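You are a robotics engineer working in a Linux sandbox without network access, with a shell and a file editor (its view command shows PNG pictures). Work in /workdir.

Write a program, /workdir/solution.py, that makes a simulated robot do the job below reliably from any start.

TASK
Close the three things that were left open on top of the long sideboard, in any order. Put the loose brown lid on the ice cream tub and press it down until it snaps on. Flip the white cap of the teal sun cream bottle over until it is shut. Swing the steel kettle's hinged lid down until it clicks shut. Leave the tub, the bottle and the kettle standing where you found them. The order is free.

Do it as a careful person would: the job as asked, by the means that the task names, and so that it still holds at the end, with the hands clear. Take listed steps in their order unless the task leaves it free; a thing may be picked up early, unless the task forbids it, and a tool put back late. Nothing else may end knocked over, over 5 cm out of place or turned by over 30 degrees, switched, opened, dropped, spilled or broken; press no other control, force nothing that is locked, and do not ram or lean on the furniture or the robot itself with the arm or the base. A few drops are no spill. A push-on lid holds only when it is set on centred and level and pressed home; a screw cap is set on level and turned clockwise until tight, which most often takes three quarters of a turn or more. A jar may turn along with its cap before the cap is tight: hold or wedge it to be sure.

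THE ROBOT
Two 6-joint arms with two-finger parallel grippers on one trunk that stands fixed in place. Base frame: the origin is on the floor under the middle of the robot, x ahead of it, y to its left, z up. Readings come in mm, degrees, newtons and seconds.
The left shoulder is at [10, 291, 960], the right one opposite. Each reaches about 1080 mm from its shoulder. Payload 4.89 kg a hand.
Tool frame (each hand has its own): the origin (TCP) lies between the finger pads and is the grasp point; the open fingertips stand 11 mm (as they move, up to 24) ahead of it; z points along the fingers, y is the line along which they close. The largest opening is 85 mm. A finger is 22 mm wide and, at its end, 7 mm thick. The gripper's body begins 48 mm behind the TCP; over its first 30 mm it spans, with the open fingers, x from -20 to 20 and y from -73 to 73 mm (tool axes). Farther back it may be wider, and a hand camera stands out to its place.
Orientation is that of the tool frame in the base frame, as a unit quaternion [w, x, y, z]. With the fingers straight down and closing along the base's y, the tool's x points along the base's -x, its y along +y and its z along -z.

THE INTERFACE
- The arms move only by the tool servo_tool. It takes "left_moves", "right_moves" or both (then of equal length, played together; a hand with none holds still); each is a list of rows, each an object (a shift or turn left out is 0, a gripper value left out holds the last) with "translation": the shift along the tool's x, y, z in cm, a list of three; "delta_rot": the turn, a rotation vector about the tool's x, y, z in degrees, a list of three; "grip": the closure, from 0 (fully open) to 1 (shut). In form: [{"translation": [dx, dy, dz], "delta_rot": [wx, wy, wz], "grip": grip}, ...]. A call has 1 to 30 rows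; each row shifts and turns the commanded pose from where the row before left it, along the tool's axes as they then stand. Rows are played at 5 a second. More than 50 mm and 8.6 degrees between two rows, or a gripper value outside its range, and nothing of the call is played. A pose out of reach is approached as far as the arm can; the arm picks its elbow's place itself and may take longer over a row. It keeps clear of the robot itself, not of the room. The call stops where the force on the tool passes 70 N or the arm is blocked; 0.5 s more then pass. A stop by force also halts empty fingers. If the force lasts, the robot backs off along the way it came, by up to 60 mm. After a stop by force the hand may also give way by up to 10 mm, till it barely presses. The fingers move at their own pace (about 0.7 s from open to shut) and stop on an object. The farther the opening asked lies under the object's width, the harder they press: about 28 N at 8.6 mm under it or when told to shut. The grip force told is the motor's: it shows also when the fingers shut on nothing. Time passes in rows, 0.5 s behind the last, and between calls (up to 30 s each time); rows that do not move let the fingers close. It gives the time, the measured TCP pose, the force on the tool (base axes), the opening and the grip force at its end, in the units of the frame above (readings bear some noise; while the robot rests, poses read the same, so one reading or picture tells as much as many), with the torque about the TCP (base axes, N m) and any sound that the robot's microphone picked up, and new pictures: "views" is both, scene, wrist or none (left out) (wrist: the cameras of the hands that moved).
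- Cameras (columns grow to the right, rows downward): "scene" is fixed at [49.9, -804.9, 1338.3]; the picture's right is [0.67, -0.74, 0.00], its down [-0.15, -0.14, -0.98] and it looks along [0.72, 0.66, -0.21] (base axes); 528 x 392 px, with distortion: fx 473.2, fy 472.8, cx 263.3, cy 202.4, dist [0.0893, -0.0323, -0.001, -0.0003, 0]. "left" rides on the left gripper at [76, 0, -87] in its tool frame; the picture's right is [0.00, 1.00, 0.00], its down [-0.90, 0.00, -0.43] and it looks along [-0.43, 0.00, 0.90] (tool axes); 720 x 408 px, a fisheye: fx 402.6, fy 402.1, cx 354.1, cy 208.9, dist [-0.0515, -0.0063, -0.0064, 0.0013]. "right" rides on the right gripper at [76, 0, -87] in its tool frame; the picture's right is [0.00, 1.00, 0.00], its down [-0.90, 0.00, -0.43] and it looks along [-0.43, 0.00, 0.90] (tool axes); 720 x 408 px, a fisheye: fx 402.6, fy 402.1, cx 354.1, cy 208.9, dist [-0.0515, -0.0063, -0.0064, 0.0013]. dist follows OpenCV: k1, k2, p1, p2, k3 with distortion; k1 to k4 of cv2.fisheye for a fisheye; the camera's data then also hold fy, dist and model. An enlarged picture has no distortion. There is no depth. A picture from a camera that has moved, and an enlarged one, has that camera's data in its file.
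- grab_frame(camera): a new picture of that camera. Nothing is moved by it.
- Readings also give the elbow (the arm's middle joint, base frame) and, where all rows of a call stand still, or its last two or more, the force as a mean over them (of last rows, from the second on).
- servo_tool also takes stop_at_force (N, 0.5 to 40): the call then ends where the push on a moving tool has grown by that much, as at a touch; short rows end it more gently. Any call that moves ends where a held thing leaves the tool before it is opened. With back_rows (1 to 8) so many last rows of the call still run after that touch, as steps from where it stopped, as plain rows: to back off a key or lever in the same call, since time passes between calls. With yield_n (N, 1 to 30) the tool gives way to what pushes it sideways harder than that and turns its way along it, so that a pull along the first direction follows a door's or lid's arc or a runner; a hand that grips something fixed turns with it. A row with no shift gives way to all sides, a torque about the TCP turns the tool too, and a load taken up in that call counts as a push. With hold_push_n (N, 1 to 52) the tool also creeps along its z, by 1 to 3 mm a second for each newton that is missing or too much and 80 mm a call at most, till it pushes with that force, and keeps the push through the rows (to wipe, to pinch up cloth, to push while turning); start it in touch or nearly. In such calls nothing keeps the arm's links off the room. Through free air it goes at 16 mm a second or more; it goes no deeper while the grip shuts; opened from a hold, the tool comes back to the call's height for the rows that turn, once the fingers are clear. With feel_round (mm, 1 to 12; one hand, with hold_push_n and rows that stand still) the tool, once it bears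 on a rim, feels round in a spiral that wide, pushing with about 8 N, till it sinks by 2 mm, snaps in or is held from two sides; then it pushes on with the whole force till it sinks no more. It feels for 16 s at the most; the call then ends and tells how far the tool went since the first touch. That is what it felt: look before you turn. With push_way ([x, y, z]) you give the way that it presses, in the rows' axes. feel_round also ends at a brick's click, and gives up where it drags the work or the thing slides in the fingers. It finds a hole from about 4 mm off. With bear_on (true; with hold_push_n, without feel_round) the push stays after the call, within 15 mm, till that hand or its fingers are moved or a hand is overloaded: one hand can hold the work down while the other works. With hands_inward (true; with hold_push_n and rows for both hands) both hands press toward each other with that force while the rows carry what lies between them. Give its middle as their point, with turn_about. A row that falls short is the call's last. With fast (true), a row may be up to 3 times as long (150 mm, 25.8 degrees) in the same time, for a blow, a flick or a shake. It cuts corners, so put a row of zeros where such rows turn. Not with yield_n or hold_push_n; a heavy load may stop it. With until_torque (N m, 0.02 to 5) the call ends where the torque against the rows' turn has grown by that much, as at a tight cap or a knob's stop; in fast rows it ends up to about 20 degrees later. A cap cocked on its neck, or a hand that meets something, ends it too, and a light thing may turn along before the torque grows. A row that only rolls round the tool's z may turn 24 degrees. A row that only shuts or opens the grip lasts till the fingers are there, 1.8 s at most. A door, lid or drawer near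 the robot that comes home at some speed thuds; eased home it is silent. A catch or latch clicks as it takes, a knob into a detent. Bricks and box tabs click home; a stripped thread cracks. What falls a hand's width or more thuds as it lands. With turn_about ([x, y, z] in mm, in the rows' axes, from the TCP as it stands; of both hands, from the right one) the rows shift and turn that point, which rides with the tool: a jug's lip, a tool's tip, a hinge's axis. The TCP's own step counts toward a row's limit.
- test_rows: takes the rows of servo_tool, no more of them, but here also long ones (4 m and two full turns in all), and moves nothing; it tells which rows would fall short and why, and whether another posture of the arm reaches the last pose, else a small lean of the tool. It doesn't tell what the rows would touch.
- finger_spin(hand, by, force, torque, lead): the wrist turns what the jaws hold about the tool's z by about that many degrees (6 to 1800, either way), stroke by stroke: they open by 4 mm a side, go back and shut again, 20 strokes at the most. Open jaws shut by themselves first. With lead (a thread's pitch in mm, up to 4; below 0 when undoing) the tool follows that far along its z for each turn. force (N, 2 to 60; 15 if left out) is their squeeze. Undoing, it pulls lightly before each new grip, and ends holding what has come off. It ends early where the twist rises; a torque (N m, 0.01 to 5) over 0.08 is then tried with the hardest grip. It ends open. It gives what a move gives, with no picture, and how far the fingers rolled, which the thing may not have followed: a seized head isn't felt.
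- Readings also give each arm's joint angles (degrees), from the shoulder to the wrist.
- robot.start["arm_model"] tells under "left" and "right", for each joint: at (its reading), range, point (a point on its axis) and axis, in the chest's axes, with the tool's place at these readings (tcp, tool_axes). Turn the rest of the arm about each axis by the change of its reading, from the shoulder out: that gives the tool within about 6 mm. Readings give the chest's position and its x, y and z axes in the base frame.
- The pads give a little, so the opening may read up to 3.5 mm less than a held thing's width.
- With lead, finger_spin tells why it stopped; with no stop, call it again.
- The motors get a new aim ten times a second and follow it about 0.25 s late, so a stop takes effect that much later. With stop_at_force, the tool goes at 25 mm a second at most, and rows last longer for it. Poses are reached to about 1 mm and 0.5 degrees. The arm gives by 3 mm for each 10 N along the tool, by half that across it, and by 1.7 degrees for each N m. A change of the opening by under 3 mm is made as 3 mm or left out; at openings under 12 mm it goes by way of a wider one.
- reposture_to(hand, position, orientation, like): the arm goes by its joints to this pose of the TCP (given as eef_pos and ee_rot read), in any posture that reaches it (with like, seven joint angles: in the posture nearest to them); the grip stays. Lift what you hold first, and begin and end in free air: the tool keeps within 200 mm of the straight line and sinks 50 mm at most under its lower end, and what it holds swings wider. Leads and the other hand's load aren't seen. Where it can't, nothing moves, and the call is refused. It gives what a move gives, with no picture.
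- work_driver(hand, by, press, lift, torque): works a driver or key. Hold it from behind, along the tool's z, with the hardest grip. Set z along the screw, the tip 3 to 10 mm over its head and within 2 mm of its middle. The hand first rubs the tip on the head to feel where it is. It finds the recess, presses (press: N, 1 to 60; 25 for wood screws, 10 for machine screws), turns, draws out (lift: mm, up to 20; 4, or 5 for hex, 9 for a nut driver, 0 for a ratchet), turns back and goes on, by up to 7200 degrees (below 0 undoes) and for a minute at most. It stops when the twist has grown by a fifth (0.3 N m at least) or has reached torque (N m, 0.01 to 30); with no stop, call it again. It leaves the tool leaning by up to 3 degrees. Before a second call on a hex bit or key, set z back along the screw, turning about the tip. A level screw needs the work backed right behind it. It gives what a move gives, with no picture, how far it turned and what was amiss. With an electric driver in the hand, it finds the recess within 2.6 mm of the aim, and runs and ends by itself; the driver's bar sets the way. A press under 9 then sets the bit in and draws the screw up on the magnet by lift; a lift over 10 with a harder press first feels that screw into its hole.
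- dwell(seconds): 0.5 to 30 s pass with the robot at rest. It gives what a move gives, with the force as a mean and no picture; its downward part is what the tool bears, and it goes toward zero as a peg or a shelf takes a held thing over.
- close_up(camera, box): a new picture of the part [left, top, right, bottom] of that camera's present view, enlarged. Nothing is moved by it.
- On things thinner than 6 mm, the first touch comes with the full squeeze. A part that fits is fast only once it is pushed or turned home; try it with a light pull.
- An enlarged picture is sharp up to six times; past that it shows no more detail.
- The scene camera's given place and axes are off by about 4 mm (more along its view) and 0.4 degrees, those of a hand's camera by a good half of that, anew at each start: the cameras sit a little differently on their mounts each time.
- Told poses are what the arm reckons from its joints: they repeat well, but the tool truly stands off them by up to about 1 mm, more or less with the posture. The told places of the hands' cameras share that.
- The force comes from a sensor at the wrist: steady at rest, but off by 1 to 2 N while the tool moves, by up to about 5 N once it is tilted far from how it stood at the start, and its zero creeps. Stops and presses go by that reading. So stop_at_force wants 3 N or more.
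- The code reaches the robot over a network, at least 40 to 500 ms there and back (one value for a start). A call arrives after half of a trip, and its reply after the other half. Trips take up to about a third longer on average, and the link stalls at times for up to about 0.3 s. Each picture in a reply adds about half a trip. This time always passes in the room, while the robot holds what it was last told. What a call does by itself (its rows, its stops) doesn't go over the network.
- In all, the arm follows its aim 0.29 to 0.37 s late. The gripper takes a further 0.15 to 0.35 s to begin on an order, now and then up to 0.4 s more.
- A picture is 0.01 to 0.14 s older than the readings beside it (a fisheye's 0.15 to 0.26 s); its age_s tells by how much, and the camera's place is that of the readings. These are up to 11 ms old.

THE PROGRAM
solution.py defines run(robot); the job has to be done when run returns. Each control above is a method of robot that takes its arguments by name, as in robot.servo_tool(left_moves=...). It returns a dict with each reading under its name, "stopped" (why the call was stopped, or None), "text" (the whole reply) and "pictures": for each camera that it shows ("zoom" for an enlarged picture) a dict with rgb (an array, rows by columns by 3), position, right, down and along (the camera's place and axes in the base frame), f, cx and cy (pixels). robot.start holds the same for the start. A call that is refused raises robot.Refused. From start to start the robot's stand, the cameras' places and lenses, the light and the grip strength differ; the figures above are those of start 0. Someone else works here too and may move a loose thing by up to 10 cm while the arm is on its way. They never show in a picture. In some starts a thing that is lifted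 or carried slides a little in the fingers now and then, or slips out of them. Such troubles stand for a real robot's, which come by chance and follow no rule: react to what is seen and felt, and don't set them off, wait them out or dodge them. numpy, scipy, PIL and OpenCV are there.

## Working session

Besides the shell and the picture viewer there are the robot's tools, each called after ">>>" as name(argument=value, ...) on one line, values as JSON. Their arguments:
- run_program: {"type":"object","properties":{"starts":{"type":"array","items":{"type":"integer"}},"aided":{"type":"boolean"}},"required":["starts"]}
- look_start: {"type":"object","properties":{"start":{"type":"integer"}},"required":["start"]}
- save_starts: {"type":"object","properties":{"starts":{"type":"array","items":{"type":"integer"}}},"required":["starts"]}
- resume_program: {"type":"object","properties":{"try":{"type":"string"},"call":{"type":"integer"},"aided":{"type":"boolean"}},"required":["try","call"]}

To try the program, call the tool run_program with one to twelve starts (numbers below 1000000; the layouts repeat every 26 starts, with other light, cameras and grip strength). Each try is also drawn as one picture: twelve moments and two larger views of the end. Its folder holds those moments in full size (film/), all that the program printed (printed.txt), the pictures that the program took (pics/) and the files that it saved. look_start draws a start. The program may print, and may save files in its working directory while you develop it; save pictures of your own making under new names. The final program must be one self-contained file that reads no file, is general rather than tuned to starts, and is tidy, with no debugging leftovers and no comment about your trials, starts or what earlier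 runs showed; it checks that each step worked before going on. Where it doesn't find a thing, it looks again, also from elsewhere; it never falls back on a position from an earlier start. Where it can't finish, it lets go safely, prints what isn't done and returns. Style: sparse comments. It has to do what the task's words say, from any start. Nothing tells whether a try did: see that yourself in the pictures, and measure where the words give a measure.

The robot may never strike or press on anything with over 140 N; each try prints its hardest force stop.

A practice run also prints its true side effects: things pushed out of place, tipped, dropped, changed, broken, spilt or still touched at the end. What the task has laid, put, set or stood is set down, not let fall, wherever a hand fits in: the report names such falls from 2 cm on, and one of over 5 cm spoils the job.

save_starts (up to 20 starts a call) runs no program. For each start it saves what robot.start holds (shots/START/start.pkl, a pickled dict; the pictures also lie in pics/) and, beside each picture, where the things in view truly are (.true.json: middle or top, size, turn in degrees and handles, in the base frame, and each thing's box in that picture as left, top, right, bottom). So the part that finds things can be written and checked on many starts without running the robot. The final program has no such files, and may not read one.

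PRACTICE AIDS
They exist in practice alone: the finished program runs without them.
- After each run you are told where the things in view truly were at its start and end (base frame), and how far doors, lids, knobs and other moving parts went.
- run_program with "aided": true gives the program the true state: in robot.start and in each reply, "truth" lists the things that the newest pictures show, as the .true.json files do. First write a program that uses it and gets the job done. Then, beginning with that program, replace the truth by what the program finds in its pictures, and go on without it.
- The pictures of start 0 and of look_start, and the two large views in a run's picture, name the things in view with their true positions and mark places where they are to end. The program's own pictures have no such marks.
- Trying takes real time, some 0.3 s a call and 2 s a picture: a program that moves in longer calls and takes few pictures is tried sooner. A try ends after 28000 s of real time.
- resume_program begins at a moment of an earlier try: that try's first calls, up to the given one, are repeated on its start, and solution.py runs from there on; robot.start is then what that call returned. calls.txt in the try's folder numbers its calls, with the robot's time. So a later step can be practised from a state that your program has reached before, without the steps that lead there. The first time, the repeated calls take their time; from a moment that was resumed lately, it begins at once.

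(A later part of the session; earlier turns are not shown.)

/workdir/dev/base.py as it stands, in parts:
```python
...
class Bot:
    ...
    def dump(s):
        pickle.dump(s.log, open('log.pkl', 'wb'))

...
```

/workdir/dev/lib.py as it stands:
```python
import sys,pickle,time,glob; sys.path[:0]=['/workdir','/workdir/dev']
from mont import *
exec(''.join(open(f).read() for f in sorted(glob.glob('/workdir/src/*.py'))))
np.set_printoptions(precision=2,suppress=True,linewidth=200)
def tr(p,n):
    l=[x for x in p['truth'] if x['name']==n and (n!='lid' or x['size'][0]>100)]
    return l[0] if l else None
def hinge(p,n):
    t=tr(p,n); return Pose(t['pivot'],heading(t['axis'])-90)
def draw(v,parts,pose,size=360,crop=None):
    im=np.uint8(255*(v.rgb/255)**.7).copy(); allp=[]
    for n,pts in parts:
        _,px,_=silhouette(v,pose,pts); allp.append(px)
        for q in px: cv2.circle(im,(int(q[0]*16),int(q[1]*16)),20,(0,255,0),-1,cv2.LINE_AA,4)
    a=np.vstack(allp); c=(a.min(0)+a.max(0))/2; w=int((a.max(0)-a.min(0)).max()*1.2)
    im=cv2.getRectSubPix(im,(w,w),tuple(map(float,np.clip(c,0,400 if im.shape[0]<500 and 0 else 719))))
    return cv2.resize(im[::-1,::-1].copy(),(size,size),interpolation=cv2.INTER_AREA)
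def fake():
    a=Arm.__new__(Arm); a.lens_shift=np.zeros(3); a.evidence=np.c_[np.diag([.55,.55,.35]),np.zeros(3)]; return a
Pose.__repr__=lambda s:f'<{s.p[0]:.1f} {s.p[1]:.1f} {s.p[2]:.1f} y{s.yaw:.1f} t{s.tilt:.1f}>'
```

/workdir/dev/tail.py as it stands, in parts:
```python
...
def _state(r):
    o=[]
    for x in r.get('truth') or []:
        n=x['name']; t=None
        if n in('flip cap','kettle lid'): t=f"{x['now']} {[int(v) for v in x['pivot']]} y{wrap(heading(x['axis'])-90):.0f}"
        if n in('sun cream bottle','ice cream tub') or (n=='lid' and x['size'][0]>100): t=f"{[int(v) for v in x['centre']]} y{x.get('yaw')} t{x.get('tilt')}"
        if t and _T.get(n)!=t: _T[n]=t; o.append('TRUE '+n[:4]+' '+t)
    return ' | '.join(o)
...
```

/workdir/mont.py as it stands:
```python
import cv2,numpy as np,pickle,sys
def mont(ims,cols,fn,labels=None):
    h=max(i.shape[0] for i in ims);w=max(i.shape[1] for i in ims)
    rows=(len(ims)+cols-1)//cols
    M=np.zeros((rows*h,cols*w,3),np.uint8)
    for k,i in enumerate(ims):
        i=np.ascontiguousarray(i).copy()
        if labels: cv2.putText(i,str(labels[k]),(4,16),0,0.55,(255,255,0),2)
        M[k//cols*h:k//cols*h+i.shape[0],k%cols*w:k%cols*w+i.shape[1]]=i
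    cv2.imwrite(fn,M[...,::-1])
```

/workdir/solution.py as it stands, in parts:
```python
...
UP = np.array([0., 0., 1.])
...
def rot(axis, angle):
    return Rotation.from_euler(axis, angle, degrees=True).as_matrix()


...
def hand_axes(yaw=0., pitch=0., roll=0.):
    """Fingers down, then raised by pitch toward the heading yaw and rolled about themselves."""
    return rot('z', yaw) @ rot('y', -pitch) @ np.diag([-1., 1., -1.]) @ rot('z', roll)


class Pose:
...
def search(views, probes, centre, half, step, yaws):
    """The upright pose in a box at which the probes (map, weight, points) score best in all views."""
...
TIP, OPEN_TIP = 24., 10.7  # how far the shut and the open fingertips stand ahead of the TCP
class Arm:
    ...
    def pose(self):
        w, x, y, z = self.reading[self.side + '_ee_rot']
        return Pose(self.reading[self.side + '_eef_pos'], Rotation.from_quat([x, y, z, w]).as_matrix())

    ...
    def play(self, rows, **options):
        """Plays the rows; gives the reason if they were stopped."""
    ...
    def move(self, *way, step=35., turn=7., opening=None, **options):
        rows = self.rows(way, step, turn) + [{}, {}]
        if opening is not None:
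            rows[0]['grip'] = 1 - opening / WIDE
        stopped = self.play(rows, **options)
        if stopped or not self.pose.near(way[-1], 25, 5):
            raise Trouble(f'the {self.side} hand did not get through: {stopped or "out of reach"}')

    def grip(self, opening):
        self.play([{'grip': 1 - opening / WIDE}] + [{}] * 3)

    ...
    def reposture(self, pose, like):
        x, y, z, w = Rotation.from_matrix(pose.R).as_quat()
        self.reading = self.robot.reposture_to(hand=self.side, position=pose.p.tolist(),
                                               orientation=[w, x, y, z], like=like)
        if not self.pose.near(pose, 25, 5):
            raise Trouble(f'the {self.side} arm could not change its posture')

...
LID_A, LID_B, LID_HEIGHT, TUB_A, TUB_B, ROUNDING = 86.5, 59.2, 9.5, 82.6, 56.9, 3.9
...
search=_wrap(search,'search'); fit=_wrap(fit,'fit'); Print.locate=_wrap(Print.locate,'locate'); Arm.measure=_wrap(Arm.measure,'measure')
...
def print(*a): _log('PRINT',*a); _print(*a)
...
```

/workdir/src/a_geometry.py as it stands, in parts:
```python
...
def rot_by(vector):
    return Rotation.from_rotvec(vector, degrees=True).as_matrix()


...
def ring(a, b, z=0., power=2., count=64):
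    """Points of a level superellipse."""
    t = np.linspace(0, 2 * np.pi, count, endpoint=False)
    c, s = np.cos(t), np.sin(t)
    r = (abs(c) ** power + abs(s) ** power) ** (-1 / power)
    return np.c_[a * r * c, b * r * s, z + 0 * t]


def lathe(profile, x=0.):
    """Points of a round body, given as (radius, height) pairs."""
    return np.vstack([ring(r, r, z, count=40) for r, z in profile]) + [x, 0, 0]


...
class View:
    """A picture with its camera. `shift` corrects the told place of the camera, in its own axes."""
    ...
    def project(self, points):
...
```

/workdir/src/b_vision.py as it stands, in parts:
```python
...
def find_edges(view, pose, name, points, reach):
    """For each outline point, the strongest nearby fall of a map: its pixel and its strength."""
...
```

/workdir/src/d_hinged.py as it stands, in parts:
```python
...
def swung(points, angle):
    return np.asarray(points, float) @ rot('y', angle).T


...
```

View /workdir/runs/014_start121/film.png

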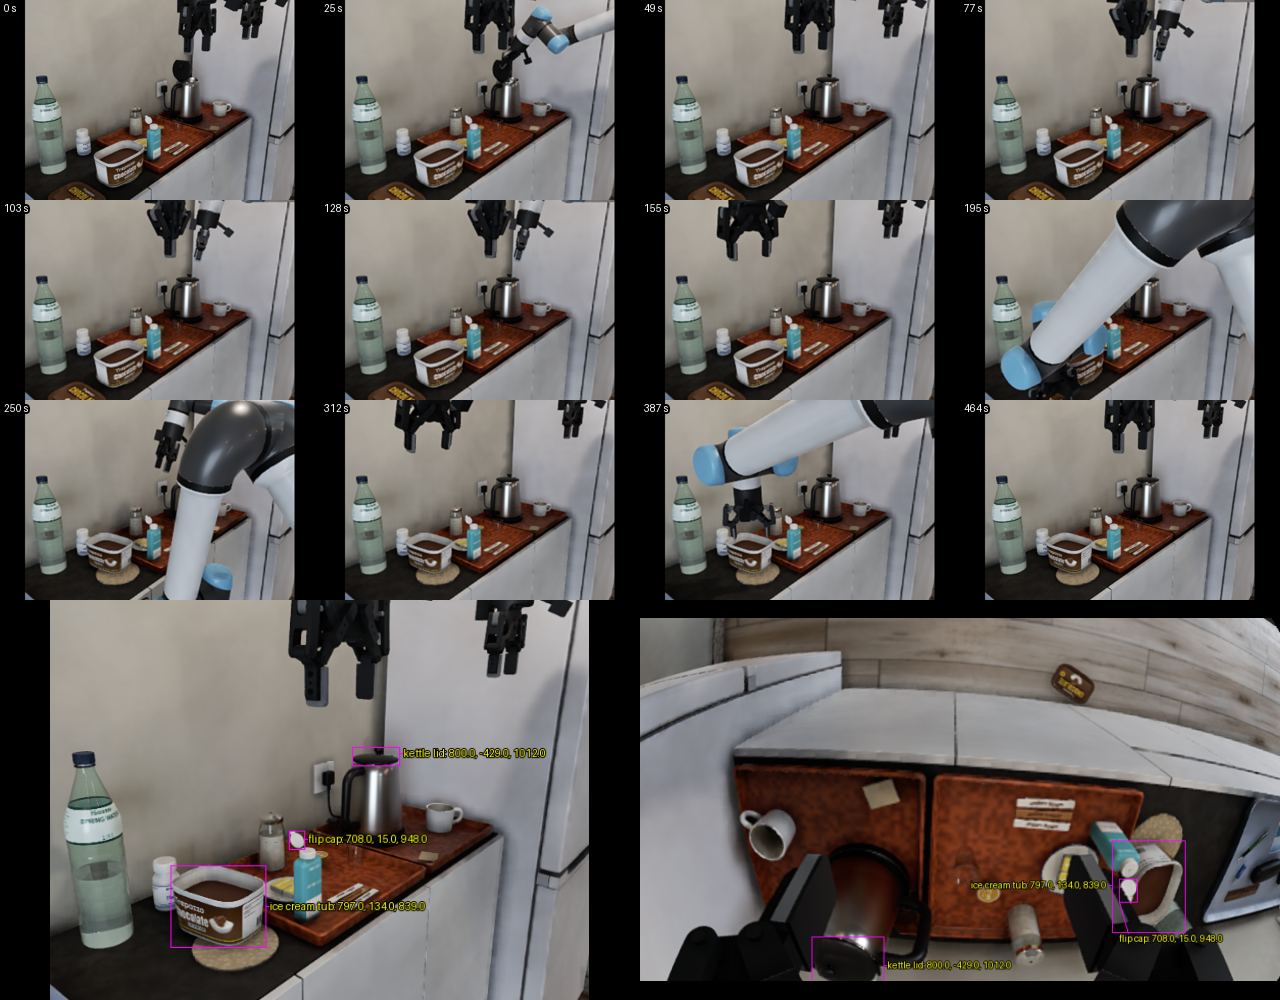

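```bash
cd /workdir && grep -B22 "^151 " runs/014_start121/log.txt | cut -c1-200; echo; grep -A14 "carry/reposture" runs/014_start118/log.txt | head -24 | cut -c1-200;  grep -A14 "carry/reposture" runs/014_start123/log.txt | head -15 | cut -c1-200; grep -B6 "^96 " runs/014_start116/log.txt | cut -c1-200; grep -n "^100\b" -A2 runs/014_start116/calls.txt | cut -c1-400
```

```text
130 slide_to_edge/meet/move l t184 [725.6, 332.7, 840.5] F [-0.1, -0.2, 0.5] op 85.0    
131 slide_to_edge/meet/touch l t189 [725.4, 332.3, 810.2] F [-0.5, -0.3, 0.9] op 85.0  T  TRUE lid [726, 335, 795] y176.0 t0
132 slide_to_edge/drag l t190 [725.0, 332.7, 810.0] F [-1.0, -0.6, 4.9] op 85.0 5   TRUE lid [725, 335, 795] y176.0 t0
133 slide_to_edge/drag l t195 [639.6, 339.4, 810.2] F [0.6, -0.5, 4.3] op 85.0 5   TRUE lid [645, 342, 795] y176.0 t0
134 slide_to_edge/drag/rise l t197 [639.6, 339.1, 908.4] F [-0.3, 0.1, -0.3] op 85.0    TRUE lid [644, 342, 795] y176.0 t0
136 slide_to_edge/see_lid/look/move l t199 [605.6, 341.0, 1012.5] F [0.2, 0.0, -0.1] op 85.0    
137 slide_to_edge/see_lid/look/zoom PIC 42 
    locate see_lid <643.4 340.8 796.7 y176.1 t0.0> 
138 carry/move l t202 [540.0, 349.6, 1020.0] F [-0.1, 0.1, 0.0] op 85.0    
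139 carry/reposture l t206 [590.2, 349.9, 1010.2] F [-5.5, -1.6, 0.6] op 85.0    
141 carry/watch_tub/look/move r t209 [596.1, -3.0, 1147.7] F [0.8, 0.2, 0.5] op 85.0    
142 carry/watch_tub/look/zoom PIC 43 
    fit watch_tub (<717.3 165.2 878.9 y-94.5 t0.0>, array([0.91])) 
143 carry/move l t213 [510.0, 333.2, 794.4] F [-4.8, -1.4, 0.8] op 37.8    
144 carry/take/touch l t216 [555.2, 330.6, 794.3] F [-4.8, -1.4, 0.3] op 37.8    
145 carry/take/watch/zoom PIC 44 
    locate watch <647.5 337.7 796.9 y176.1 t0.4> 
146 carry/take/grip l t218 [555.2, 330.6, 794.5] F [-4.1, -1.7, 1.5] op 9.4    TRUE lid [645, 342, 795] y176.0 t0
147 carry/take/move l t221 [555.3, 329.5, 915.0] F [-4.5, -1.7, 0.4] op 10.1    TRUE lid [641, 341, 890] y176.0 t17
149 carry/set_on/watch_tub/look/move r t223 [596.0, -3.2, 1148.7] F [0.5, -0.2, 0.3] op 85.0    
150 carry/set_on/watch_tub/look/zoom PIC 45 
    fit watch_tub (<717.1 165.1 879.2 y-94.5 t0.0>, array([0.84])) 
151 carry/set_on/move l t229 [707.8, 253.3, 912.0] F [-4.5, 0.7, 0.1] op 10.5    TRUE ice  [797, 134, 839] y-177.0 t0 | TRUE lid [793, 253, 894] y176.0 t12

95 carry/reposture l t147 [590.1, 349.9, 1009.8] F [0.4, 1.2, 1.4] op 85.1    
97 carry/watch_tub/look/move r t150 [607.7, -10.4, 1147.8] F [-0.7, 0.7, -0.6] op 84.8    
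98 carry/watch_tub/look/zoom PIC 26 
    fit watch_tub (<723.9 159.1 880.5 y-95.5 t0.0>, array([0.88])) 
99 carry/move l t153 [522.4, 330.1, 794.1] F [-0.7, 0.9, 0.8] op 38.1    
100 carry/take/touch l t156 [568.1, 326.4, 794.0] F [-1.0, 0.6, 0.5] op 38.1    
101 carry/take/watch/zoom PIC 27 
    locate watch <655.7 332.3 798.9 y174.4 t0.2> 
102 carry/take/grip l t159 [568.2, 326.4, 794.3] F [-0.9, 0.6, 1.3] op 9.3    
103 carry/take/move l t162 [568.0, 326.4, 914.9] F [-1.3, 0.7, -0.2] op 9.3    TRUE lid [659, 335, 914] y175.0 t1
105 carry/set_on/watch_tub/look/move r t163 [607.1, -10.4, 1148.7] F [-0.5, 1.0, -1.0] op 84.8    
106 carry/set_on/watch_tub/look/zoom PIC 28 
    fit watch_tub (<723.7 159.2 880.3 y-95.5 t0.0>, array([0.86])) 
107 carry/set_on/move l t169 [715.7, 247.6, 911.9] F [1.6, 0.7, 2.7] op 9.6    TRUE lid [725, 157, 911] y85.0 t1
108 carry/set_on/zoom PIC 29 
--
120 carry/reposture l t194 [540.0, 349.8, 1020.3] F [-0.4, -0.4, -0.2] op 19.8    
122 seat/lid_on_tub/see_lid/look/move l t196 [687.8, 158.3, 1099.8] F [0.0, -0.4, -0.2] op 84.8    
123 seat/lid_on_tub/see_lid/look/zoom PIC 33 
    locate see_lid <725.8 157.3 886.7 y83.9 t3.9> 
124 seat/meet/move l t200 [725.5, 156.8, 931.7] F [-0.2, 0.2, 0.0] op 0.0    
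125 seat/meet/touch l t203 [725.6, 156.8, 915.0] F [-0.4, -0.3, 1.2] op 0.0  T  
126 seat/drag l t205 [725.7, 156.8, 914.9] F [-0.4, 0.0, 3.9] op 0.0 3   
127 seat/drag l t207 [721.5, 156.7, 914.3] F [0.2, 0.0, 0.2] op 0.0 3   TRUE ice  [723, 157, 839] y-95.0 t0 | TRUE lid [724, 157, 884] y84.0 t0
95 carry/reposture l t166 [589.7, 350.0, 1010.2] F [-1.6, -1.1, 3.0] op 84.8    
97 carry/watch_tub/look/move r t170 [569.9, 126.4, 1150.0] F [0.3, -0.5, -0.2] op 84.8    
98 carry/watch_tub/look/zoom PIC 26 
    fit watch_tub (<687.5 296.8 880.3 y-85.1 t0.0>, array([0.9])) 
99 carry/move l t175 [458.5, 424.6, 795.3] F [-0.3, -0.4, 2.6] op 38.4    
100 carry/take/touch l t178 [504.6, 430.6, 795.1] F [-0.3, -0.6, 1.9] op 38.4    
101 carry/take/watch/zoom PIC 27 
    locate watch <589.9 455.4 797.7 y6.2 t0.1> 
102 carry/take/grip l t181 [504.5, 430.6, 795.3] F [0.0, -0.7, 2.4] op 9.2    
103 carry/take/move l t184 [504.3, 430.0, 915.1] F [-0.4, -0.3, 1.5] op 9.2    TRUE lid [590, 455, 913] y-174.0 t1
105 carry/set_on/watch_tub/look/move r t186 [570.8, 126.0, 1150.7] F [0.3, -0.3, -0.3] op 84.8    
106 carry/set_on/watch_tub/look/zoom PIC 28 
    fit watch_tub (<687.5 296.6 880.2 y-85.1 t0.0>, array([0.94])) 
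107 carry/set_on/move l t192 [663.3, 381.8, 912.9] F [-2.3, -0.9, 1.5] op 9.2    TRUE lid [686, 295, 911] y95.0 t1
108 carry/set_on/zoom PIC 29 
90 slide_to_edge/drag l t133 [669.5, 356.8, 809.9] F [1.6, -0.5, 4.9] op 85.1 5   TRUE lid [674, 358, 795] y-178.0 t0
91 slide_to_edge/drag/rise l t136 [668.7, 356.9, 907.5] F [0.5, -0.5, -0.3] op 85.1    
93 slide_to_edge/see_lid/look/move l t137 [635.3, 357.0, 1014.2] F [0.4, -0.4, -0.2] op 85.1    
94 slide_to_edge/see_lid/look/zoom PIC 25 
    locate see_lid <672.7 358.4 797.1 y2.0 t0.0> 
95 carry/move l t140 [540.1, 350.4, 1020.5] F [0.9, -0.2, -0.1] op 85.1    
96 carry/reposture l t144 [590.2, 349.7, 1010.2] F [2.7, 0.5, 0.4] op 85.1    
100:100 149.8 s servo_tool
101-101 152.8 s servo_tool
102-102 155.3 s servo_tool
```

```bash
cd /workdir && cat src/*.py > solution.py && cat >> solution.py <<'EOF'
def run(robot):
    np.set_printoptions(precision=1,suppress=True)
    a=Arm.__new__(Arm); a.robot=robot; a.side='left'; a.sounds=[]; a.reading=robot.start
    axes=hand_axes(47,90,90); before=Pose([540.2,337.3,795],axes); way=[Pose(before.p+110*UP,rot('z',-15)@axes),before]
    def show(): print(a.reading['clock'],a.pose.p,a.reading['left_joint angles'],a.reading['stopped'],[l for l in a.reading['text'].split('\n') if not l.startswith(('left_','right','chest','clock'))])
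    print(robot.test_rows(left_moves=a.rows(way,25,7))['text'])
    show()
    rows=a.rows(way,25,7)+[{},{}]; rows[0]['grip']=.55; print(len(rows))
    a.play(rows); show()
    a.reading=robot.dwell(seconds=2); show()
    a.play([{}]*3); show()
    a.play(a.rows([before],25,7)+[{},{}]); show()
EOF
```

```text
(no output)
```

>>> resume_program(try="014_start116", call=98, aided=true)

```text
start 116: the program ran to its end; ended at 155 s after 5 calls; force stops 0; side effects: none; picture: runs/015_start116/film.png
truly, at the start (base frame, mm): ice cream tub middle [759.0, 189.0, 839.0], turned -89.0 degrees; flip cap middle [768.0, 39.0, 948.0], turned to 130.0 degrees (shut 0.0, open 130.0); kettle lid middle [899.0, -345.0, 1069.0], turned to 81.8 degrees (shut 0.0, open 82.0); sun cream bottle middle [742.0, 39.0, 866.0], turned -89.0 degrees
truly, at the end (base frame, mm): ice cream tub middle [759.0, 189.0, 839.0], turned -89.0 degrees; flip cap middle [741.0, 39.0, 938.0], turned to -0.0 degrees (shut 0.0, open 130.0); kettle lid middle [900.0, -395.0, 1012.0], turned to -0.0 degrees (shut 0.0, open 82.0); lid middle [674.0, 358.0, 795.0], turned -178.0 degrees; round table mat middle [779.0, 185.0, 792.0], turned -179.0 degrees; sun cream bottle middle [742.0, 39.0, 866.0], turned -89.0 degrees; pen middle [767.0, 560.0, 799.0], turned -49.0 degrees; china drawer middle [753.0, 597.0, 676.0], slid to 0.0 (shut 0.0, open 303.0); sugar stick middle [702.0, -82.0, 800.0], turned -87.0 degrees; sugar stick middle [723.0, -81.0, 800.0], turned -89.0 degrees; sugar stick middle [744.0, -81.0, 800.0], turned -91.0 degrees; portion pack middle [814.0, -5.0, 812.0], turned -89.0 degrees; usb stick middle [857.0, 551.0, 798.0], turned -19.0 degrees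; saucer middle [833.0, -4.0, 804.0], turned -179.0 degrees; portion pack middle [851.0, -4.0, 812.0], turned -89.0 degrees; sugar tray middle [839.0, -84.0, 804.0], turned -89.0 degrees
truly, parts that move: flip cap turns from 0 (shut) to 130 (open) degrees: 130 at the start, -0 to 130 on the way, -0 at the end; kettle lid turns from 0 (shut) to 82 (open) degrees: 81.8 at the start, -0 to 81.8 on the way, -0 at the end; kettle switch turns from 0 (shut) to 14 (open) degrees: 0 at the start, 0 to 0 on the way, 0 at the end; china drawer slides from 0 (shut) to 303 (open) mm: 0 at the start, 0 to 0 on the way, 0 at the end
left hand would fall short: row 9, 10 (row 9: the arm would meet the robot's body; short by 7.0 mm and 1.0 degrees; no clear posture reaches the last pose from here; it does with the tool turned by [-11.0, 10.0, 0.0] degrees about the base axes)
147.2 [ 590.1  349.8 1010.1] [-13.1, -2.1, 0.0, 136.4, 44.2, -77.0, 89.8] None []
12
149.8 [541.1 337.2 823.8] [19.3, 37.2, 0.0, 126.2, 73.7, -152.6, 89.9] None ["left hand out of reach, approached as far as the arm can: row 9 (row 9: the arm would meet the robot's body; short by 7.0 mm and 1.0 degrees)", "left joints allow a turn about the tool's z of: [260.0, -80.0]"]
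152.4 [541.2 337.2 824. ] [19.3, 37.1, 0.0, 126.2, 73.5, -152.5, 90.0] None []
153.7 [541.1 337.2 824. ] [19.3, 37.1, 0.0, 126.2, 73.5, -152.5, 90.0] None ["left joints allow a turn about the tool's z of: [260.0, -80.0]"]
155.3 [539.4 337.  794.5] [20.4, 42.4, 0.0, 123.2, 75.7, -157.1, 90.0] None ["left joints allow a turn about the tool's z of: [120.0, 0.0]"]
```

```bash
cd /workdir && cat src/*.py > solution.py && cat >> solution.py <<'EOF'
def run(robot):
    import re
    a=Arm.__new__(Arm); a.robot=robot; a.side='left'; a.sounds=[]; a.reading=robot.start
    for x,y,yaw in ((791,83,-6.9),(711,116,-5.8),(759,189,1.1),(713,165,-4.2),(723,250,5.9),(687,294,5.3),(761,216,1.8)):
        lid=Pose([x,y,799.5],yaw)@Pose([-84,170,0],0); out=[]
        for slant in (25,30,35,40,45,50):
            axes=hand_axes(yaw+slant,90,90); g=Pose(lid([16-LID_A,0,-4.75])-TIP*axes[:,2],axes); o=''
            for back in (45,0):
                b=g+-back*lid.R[:,0]
                r0=a.rows([b+110*UP],200,45); rows=r0+[{'translation':[0,-1,0]}]*16
                t=robot.test_rows(left_moves=rows)['text']; m=re.search(r'row (\d+)[^(]*\(row \d+: ([^;]*)',t)
                o+=(f"{905-10*(int(m[1])-len(r0))}{'B' if 'body' in m[2] else m[2][:14]}" if m else 'ok')+'/'
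            out.append(f'{slant}:{o}')
        print(x,y,yaw,*out)
    a.reposture(Pose([480,330,1100],hand_axes()),[0,10,0,100,110,90,0])
    a.move(Pose([520,250,1150],hand_axes(25,-45)))
    from PIL import Image
    Image.fromarray(np.array(robot.grab_frame(camera='left')['pictures']['left']['rgb'])).save('body.png')
EOF
```

```text
(no output)
```

>>> resume_program(try="014_start116", call=98, aided=true)

```text
start 116: the program ran to its end; ended at 161 s after 87 calls; force stops 0; side effects: none; picture: runs/016_start116/film.png
truly, at the start (base frame, mm): ice cream tub middle [759.0, 189.0, 839.0], turned -89.0 degrees; flip cap middle [768.0, 39.0, 948.0], turned to 130.0 degrees (shut 0.0, open 130.0); kettle lid middle [899.0, -345.0, 1069.0], turned to 81.8 degrees (shut 0.0, open 82.0); sun cream bottle middle [742.0, 39.0, 866.0], turned -89.0 degrees
truly, at the end (base frame, mm): ice cream tub middle [759.0, 189.0, 839.0], turned -89.0 degrees; flip cap middle [741.0, 39.0, 938.0], turned to -0.0 degrees (shut 0.0, open 130.0); kettle lid middle [900.0, -395.0, 1012.0], turned to -0.0 degrees (shut 0.0, open 82.0); sun cream bottle middle [742.0, 39.0, 866.0], turned -89.0 degrees; sugar stick middle [702.0, -82.0, 800.0], turned -87.0 degrees; sugar stick middle [723.0, -81.0, 800.0], turned -89.0 degrees; sugar stick middle [744.0, -81.0, 800.0], turned -91.0 degrees; portion pack middle [814.0, -5.0, 812.0], turned -89.0 degrees; saucer middle [833.0, -4.0, 804.0], turned -179.0 degrees; portion pack middle [851.0, -4.0, 812.0], turned -89.0 degrees; lid middle [674.0, 358.0, 795.0], turned -178.0 degrees; round table mat middle [779.0, 185.0, 792.0], turned -179.0 degrees; sugar tray middle [839.0, -84.0, 804.0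], turned -89.0 degrees; shot glass middle [817.0, -210.0, 830.0], turned -179.0 degrees; sugar pourer middle [959.0, -77.0, 864.0], turned -179.0 degrees; lid middle [977.0, 314.0, 1118.0], turned -89.0 degrees
truly, parts that move: flip cap turns from 0 (shut) to 130 (open) degrees: 130 at the start, -0 to 130 on the way, -0 at the end; kettle lid turns from 0 (shut) to 82 (open) degrees: 81.8 at the start, -0 to 81.8 on the way, -0 at the end
791 83 -6.9 25:ok/ok/ 30:ok/ok/ 35:ok/ok/ 40:ok/ok/ 45:905B/895B/ 50:905B/905B/
711 116 -5.8 25:ok/ok/ 30:ok/ok/ 35:ok/ok/ 40:ok/ok/ 45:905B/905B/ 50:905B/905B/
759 189 1.1 25:ok/ok/ 30:ok/ok/ 35:ok/ok/ 40:ok/ok/ 45:905B/905B/ 50:905B/905B/
713 165 -4.2 25:ok/ok/ 30:ok/ok/ 35:ok/ok/ 40:ok/ok/ 45:ok/ok/ 50:905B/905B/
723 250 5.9 25:ok/ok/ 30:ok/ok/ 35:ok/ok/ 40:ok/ok/ 45:905B/905B/ 50:905B/905B/
687 294 5.3 25:755B/ok/ 30:ok/ok/ 35:ok/ok/ 40:ok/ok/ 45:ok/ok/ 50:905B/905B/
761 216 1.8 25:ok/ok/ 30:ok/ok/ 35:ok/ok/ 40:ok/ok/ 45:905B/ok/ 50:905B/905B/
```

View /workdir/runs/016_start116/body.png

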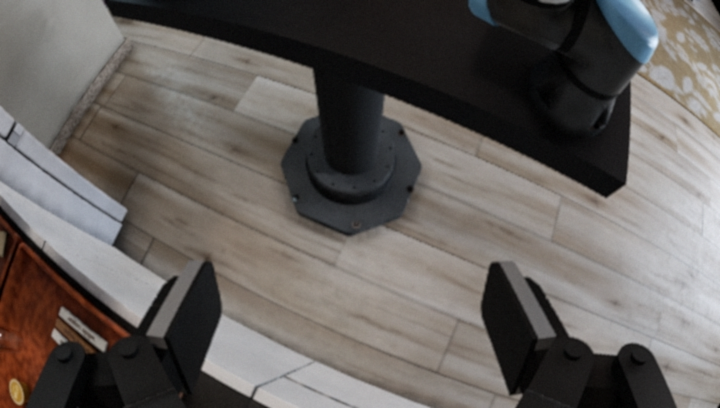

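```bash
cd /workdir && cat > dev/x.py <<'EOF'
def mk(robot,side='left'):
    a=Arm.__new__(Arm); a.robot=robot; a.side=side; a.sounds=[]; a.reading=robot.start; return a
def show(a,tag=''):
    r=a.reading; h=a.side; _T.pop('lid',None)
    _print(tag,r['clock'],a.pose.p,'op',a.opening,'gf',r[h+'_gripper_force'],'F',r[h+'_force'],r['stopped'] or '',_state(r))
EOF
cat src/*.py dev/tail.py dev/x.py > solution.py && cat >> solution.py <<'EOF'
def run(robot):
    a=mk(robot); _state(robot.start)
    a.grip(0); show(a)
    for i in range(6):
        a.move(a.pose+20*UP,step=15); show(a)
    for i in range(3):
        a.reading=robot.dwell(seconds=5); show(a)
EOF
```

```text
(no output)
```

>>> resume_program(try="014_start121", call=144, aided=true)

```text
start 121: the program ran to its end; ended at 244 s after 10 calls; force stops 0; side effects: ice cream tub/cap is still touched; picture: runs/017_start121/film.png
truly, at the start (base frame, mm): ice cream tub middle [713.0, 165.0, 839.0], turned -94.0 degrees; flip cap middle [708.0, 15.0, 948.0], turned to 130.0 degrees (shut 0.0, open 130.0); kettle lid middle [803.0, -380.0, 1069.0], turned to 81.8 degrees (shut 0.0, open 82.0)
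truly, at the end (base frame, mm): ice cream tub middle [713.0, 165.0, 839.0], turned -94.0 degrees; flip cap middle [708.0, 15.0, 948.0], turned to 130.0 degrees (shut 0.0, open 130.0); kettle lid middle [800.0, -429.0, 1012.0], turned to -0.0 degrees (shut 0.0, open 82.0); lid middle [642.0, 342.0, 891.0], turned 177.0 degrees; round table mat middle [733.0, 159.0, 792.0], turned 176.0 degrees; sun cream bottle middle [682.0, 17.0, 866.0], turned -94.0 degrees; pen middle [755.0, 533.0, 799.0], turned -54.0 degrees; usb stick middle [844.0, 517.0, 798.0], turned -24.0 degrees; sugar stick middle [632.0, -100.0, 800.0], turned -92.0 degrees; sugar stick middle [653.0, -101.0, 800.0], turned -94.0 degrees; sugar stick middle [674.0, -103.0, 800.0], turned -96.0 degrees; portion pack middle [750.0, -33.0, 812.0], turned -94.0 degrees; saucer middle [769.0, -34.0, 804.0], turned 176.0 degrees; portion pack middle [787.0, -36.0, 812.0], turned -94.0 degrees; china drawer middle [745.0, 571.0, 676.0], slid to 0.0 (shut 0.0, open 303.0); big water bottle middle [941.0, 269.0, 956.0], turned -94.0 degrees
truly, parts that move: flip cap turns from 0 (shut) to 130 (open) degrees: 130 at the start, 130 to 130 on the way, 130 at the end; kettle lid turns from 0 (shut) to 82 (open) degrees: 81.8 at the start, -0 to 81.8 on the way, -0 at the end; kettle switch turns from 0 (shut) to 14 (open) degrees: 0 at the start, 0 to 0 on the way, 0 at the end; china drawer slides from 0 (shut) to 303 (open) mm: 0 at the start, 0 to 0 on the way, 0 at the end
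 217.7 [555.5 330.7 794.5] op 9.4 gf 37.5 F [-4.1, -1.6, 1.5]  TRUE lid [645, 341, 795] y176.0 t0
 219.3 [555.2 330.3 814.6] op 9.4 gf 38.6 F [-4.6, -1.4, 0.1]  TRUE lid [644, 341, 814] y176.0 t1
 220.9 [555.  330.2 834.4] op 9.4 gf 38.0 F [-4.5, -1.8, 0.3]  TRUE lid [644, 341, 833] y176.0 t1
 222.5 [555.9 330.7 854.2] op 9.4 gf 37.1 F [-4.8, -1.9, 0.1]  TRUE lid [645, 342, 853] y176.0 t1
 224.1 [555.7 330.8 874.5] op 10.1 gf 37.5 F [-4.4, -1.8, 0.1]  TRUE lid [642, 342, 850] y177.0 t17
 225.7 [555.5 330.7 894.3] op 10.1 gf 37.8 F [-4.3, -1.5, 0.2]  TRUE lid [641, 342, 870] y177.0 t17
 227.3 [555.5 330.7 914.2] op 10.1 gf 37.8 F [-4.3, -1.6, 0.3]  TRUE lid [642, 342, 890] y177.0 t17
 233.0 [555.5 330.7 914.1] op 10.1 gf 38.0 F [-4.5, -1.5, 0.6]  TRUE lid [642, 342, 890] y177.0 t17
 238.7 [555.5 330.7 914.1] op 10.1 gf 37.8 F [-4.4, -1.4, 0.5]  TRUE lid [642, 342, 890] y177.0 t16
 244.4 [555.5 330.7 914.1] op 10.1 gf 37.9 F [-4.5, -1.7, 0.3]  TRUE lid [642, 342, 891] y177.0 t16
```

```bash
cd /workdir && cat >> dev/lib.py <<'EOF'
def truepose(p,kind):
    if kind=='kettle': return hinge(p,'kettle lid')
    if kind=='bottle': return hinge(p,'flip cap')
    t=tr(p,{'tub':'ice cream tub','lid':'lid'}[kind]); return Pose([*t['centre'][:2],884 if kind=='tub' else 799.5],t['yaw'])
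def groups(L):
    z=[p for p in L if p['tag'].endswith('zoom')]; fv=[p for p in z if p['tag'].startswith('find/views')]
    b=[p for p in fv if p['f']>1000]
    return dict(kettle=fv[:3],bottle=b[:3],tub=[p for p in z if p['tag'].startswith('find_tub')][:3],lid=[p for p in z if p['tag'].startswith('find_lid')][:3],obs=[p for p in z if 'watch_tub' in p['tag']][:1])
EOF
cat > dev/t11.py <<'EOF'
exec(open('dev/lib.py').read())
from scipy.sparse import lil_matrix
def bottle(x):
    a,b,zt,d1,rc,zc0,zc1,rp,zp0,zp1,xp,pw=x
    body=np.vstack([ring(a-d,b-d,z,pw) for d,z in ((d1,zt),(d1/3,zt-2),(0,zt-7),(0,-90))])-[15.5,0,0]
    return [('cyanness',body),('paleness',lathe([(rc,zc0),(rc,zc1)],-15.5)),('paleness',swung(lathe([(rp,zp0),(rp,zp1)],xp),130))]
def kettle(x):
    r0,z0,r1,z1,z2,z3,z4,xc,cut,rk,zk0,zk1,xk,rg,xg0,xg1,zg=x
    lid=np.maximum(lathe([(r0,z0),(r1,z1),(r1,z2),(45,z3),(20,z4)],xc),[cut,-np.inf,-np.inf])
    knob=lathe([(rk-3,zk0),(rk,zk0+2.5),(rk,zk1-3),(rk-4,zk1)],xk)
    return [('darkness',swung(lid,81.8)),('darkness',swung(knob,81.8)),('darkness',np.vstack([lathe([(rg,zg)],xg0),lathe([(rg,-125)],xg1)]))]
def tub(x):
    a,b,z0,d,z1,pw=x; return [('paleness',np.vstack([ring(a,b,z0,pw,96),ring(a-d,b-d,z1,pw,96)]))]
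def lid(x):
    a,b,d0,z0,z1,d2,z2,pw=x; return [('redness',np.vstack([ring(a-d,b-d,z,pw,96) for d,z in((d0,z0),(0,z1),(d2,z2))]))]
M=dict(bottle=(bottle,[16.6,27.1,-16.3,5.4,15,-2.4,-13.3,15,-.4,2.9,-15,5]),kettle=(kettle,[52.3,-6.8,57.9,-3.4,2,6.5,8.6,-61.4,-103.4,11.7,18,27.7,-74.6,10,56.2,66.3,-27]),tub=(tub,[82.6,56.9,0,0,-7,3.9]),lid=(lid,[86.5,59.2,1.5,0,-2,0,-8,3.9]))
X=[];S=[];sl={}
def add(k,x,s): sl[k]=slice(len(X),len(X)+len(x)); X.extend(x); S.extend(np.broadcast_to(s,len(x)))
for k,(f,x) in M.items(): add(k,x,3.)
D=[]
for r in sorted(glob.glob('runs/01[34]_*/log.pkl')):
    G=groups(pickle.load(open(r,'rb')))
    for c in('left','right'): add((r,c),[0]*6,[1.7,1.7,2.8,.22,.22,.22])
    for k,ps in G.items():
        k='tub' if k=='obs' else k
        if (r,k) not in sl: add((r,k),[0]*4,[.6,.6,.5,.3]); T=truepose([p for p in ps if tr(p,{'tub':'ice cream tub','lid':'lid','kettle':'kettle lid','bottle':'flip cap'}[k])][0],k); TT={**globals().get('TT',{}),k:T}
        for p in ps: add((r,p['call']),[0]*3,.4); D.append((r,p['cam'],k,View(p),View(p).camera,TT[k],p['call']))
X=np.array(X,float); X0=X.copy(); S=np.array(S)
def setup(X,d):
    r,c,k,v,cam,T,n=d; m=X[sl[r,c]]; o=X[sl[r,k]]; v.camera=cam@Pose(m[:3],rot_by(m[3:]))+X[sl[r,n]]; return v,Pose(T.p+o[:3],T.yaw+o[3])
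for reach in (8,5,3,2,1.5):
    E=[]
    for d in D:
        v,T=setup(X,d); e=[]
        for nm,pts in M[d[2]][0](X[sl[d[2]]]):
            _,found,px,nr,st=find_edges(v,T,nm,pts,reach); k=st>.2; e.append((px[k],nr[k],st[k]))
        E.append(e)
    def f(X):
        out=[]; mod={k:M[k][0](X[sl[k]]) for k in M}
        for d,e in zip(D,E):
            v,T=setup(X,d)
            for (nm,pts),(px,nr,st) in zip(mod[d[2]],e): out.append(((v.project(T(pts))@nr.T).max(0)-(px*nr).sum(1))*st if len(px) else [])
        r=np.concatenate(out); c=reach/5
        return np.r_[np.sign(r)*c*np.sqrt(np.log1p((r/c)**2)),(X-X0)/S]
    n=[sum(len(x[0]) for x in e) for e in E]; J=lil_matrix((sum(n)+len(X),len(X))); i=0
    for d,k in zip(D,n):
        for key in (d[2],(d[0],d[1]),(d[0],d[2]),(d[0],d[6])): J[i:i+k,sl[key]]=1
        i+=k
    for j in range(len(X)): J[i+j,j]=1
    X=least_squares(f,X,jac_sparsity=J,x_scale=S,max_nfev=8).x
for k in M: print(k,X[sl[k]])
for k in sl:
    if k[1] in('left','right'): print(k[0][9:17],k[1],X[sl[k]])
pickle.dump({k:X[sl[k]] for k in sl},open('dev/bundle.pkl','wb'))
mont([draw(d[3],M[d[2]][0](X[sl[d[2]]]),setup(X,d)[1],380) for d in D if '117' in d[0] and d[2]!='kettle'][:8],4,'v/a.png')
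EOF
time python3 dev/t11.py
```

```text
bottle [ 17.21  27.48 -17.16   4.23  14.73  -1.39 -12.75  14.74  -1.7    1.87 -15.51   3.69]
kettle [  52.77   -6.55   57.94   -1.29    2.09    5.47    8.15  -61.41 -103.51   11.53   17.84   27.49  -74.29    9.65   54.29   68.12  -23.69]
tub [ 81.05  55.82   0.37   1.06 -10.41   3.94]
lid [85.41 58.45  1.5   0.   -0.39  0.07 -0.66  3.95]
start0/l left [-0.3  -0.31  3.89  0.11 -0.01  0.14]
start0/l right [-0.43  0.68 -0.08 -0.02  0.03  0.15]
start116 left [ 0.9   2.45  1.64  0.05  0.04 -0.02]
start116 right [-1.25  0.12 -0.44  0.05 -0.05  0.12]
start117 left [-1.25  2.2   2.22 -0.02 -0.11  0.11]
start117 right [-1.47  0.12  1.16  0.06  0.03 -0.04]
start118 left [-0.11  1.74 -4.39 -0.03  0.11 -0.11]
start118 right [-1.08  0.45  2.98 -0.1   0.01 -0.  ]
start119 left [-0.52  0.47  0.42  0.16 -0.05  0.18]
start119 right [-2.97  1.94  5.56 -0.1  -0.2   0.02]
start120 left [-0.24  0.5  -0.98  0.05 -0.01  0.08]
start120 right [-2.62  0.92 -2.39 -0.08  0.04 -0.1 ]
start121 left [-2.82  1.72  2.28 -0.11 -0.2  -0.24]
start121 right [ 1.18  0.02  1.42 -0.16  0.24 -0.04]
start122 left [ 0.98 -1.   -3.92  0.19  0.01  0.01]
start122 right [-0.19  2.11  6.34 -0.03 -0.1   0.13]
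start123 left [ 0.69 -1.22  3.47  0.06 -0.01  0.11]
start123 right [-0.51  0.66  1.99 -0.05 -0.03  0.03]
real	0m20.885s
user	0m22.738s
sys	0m3.069s
```

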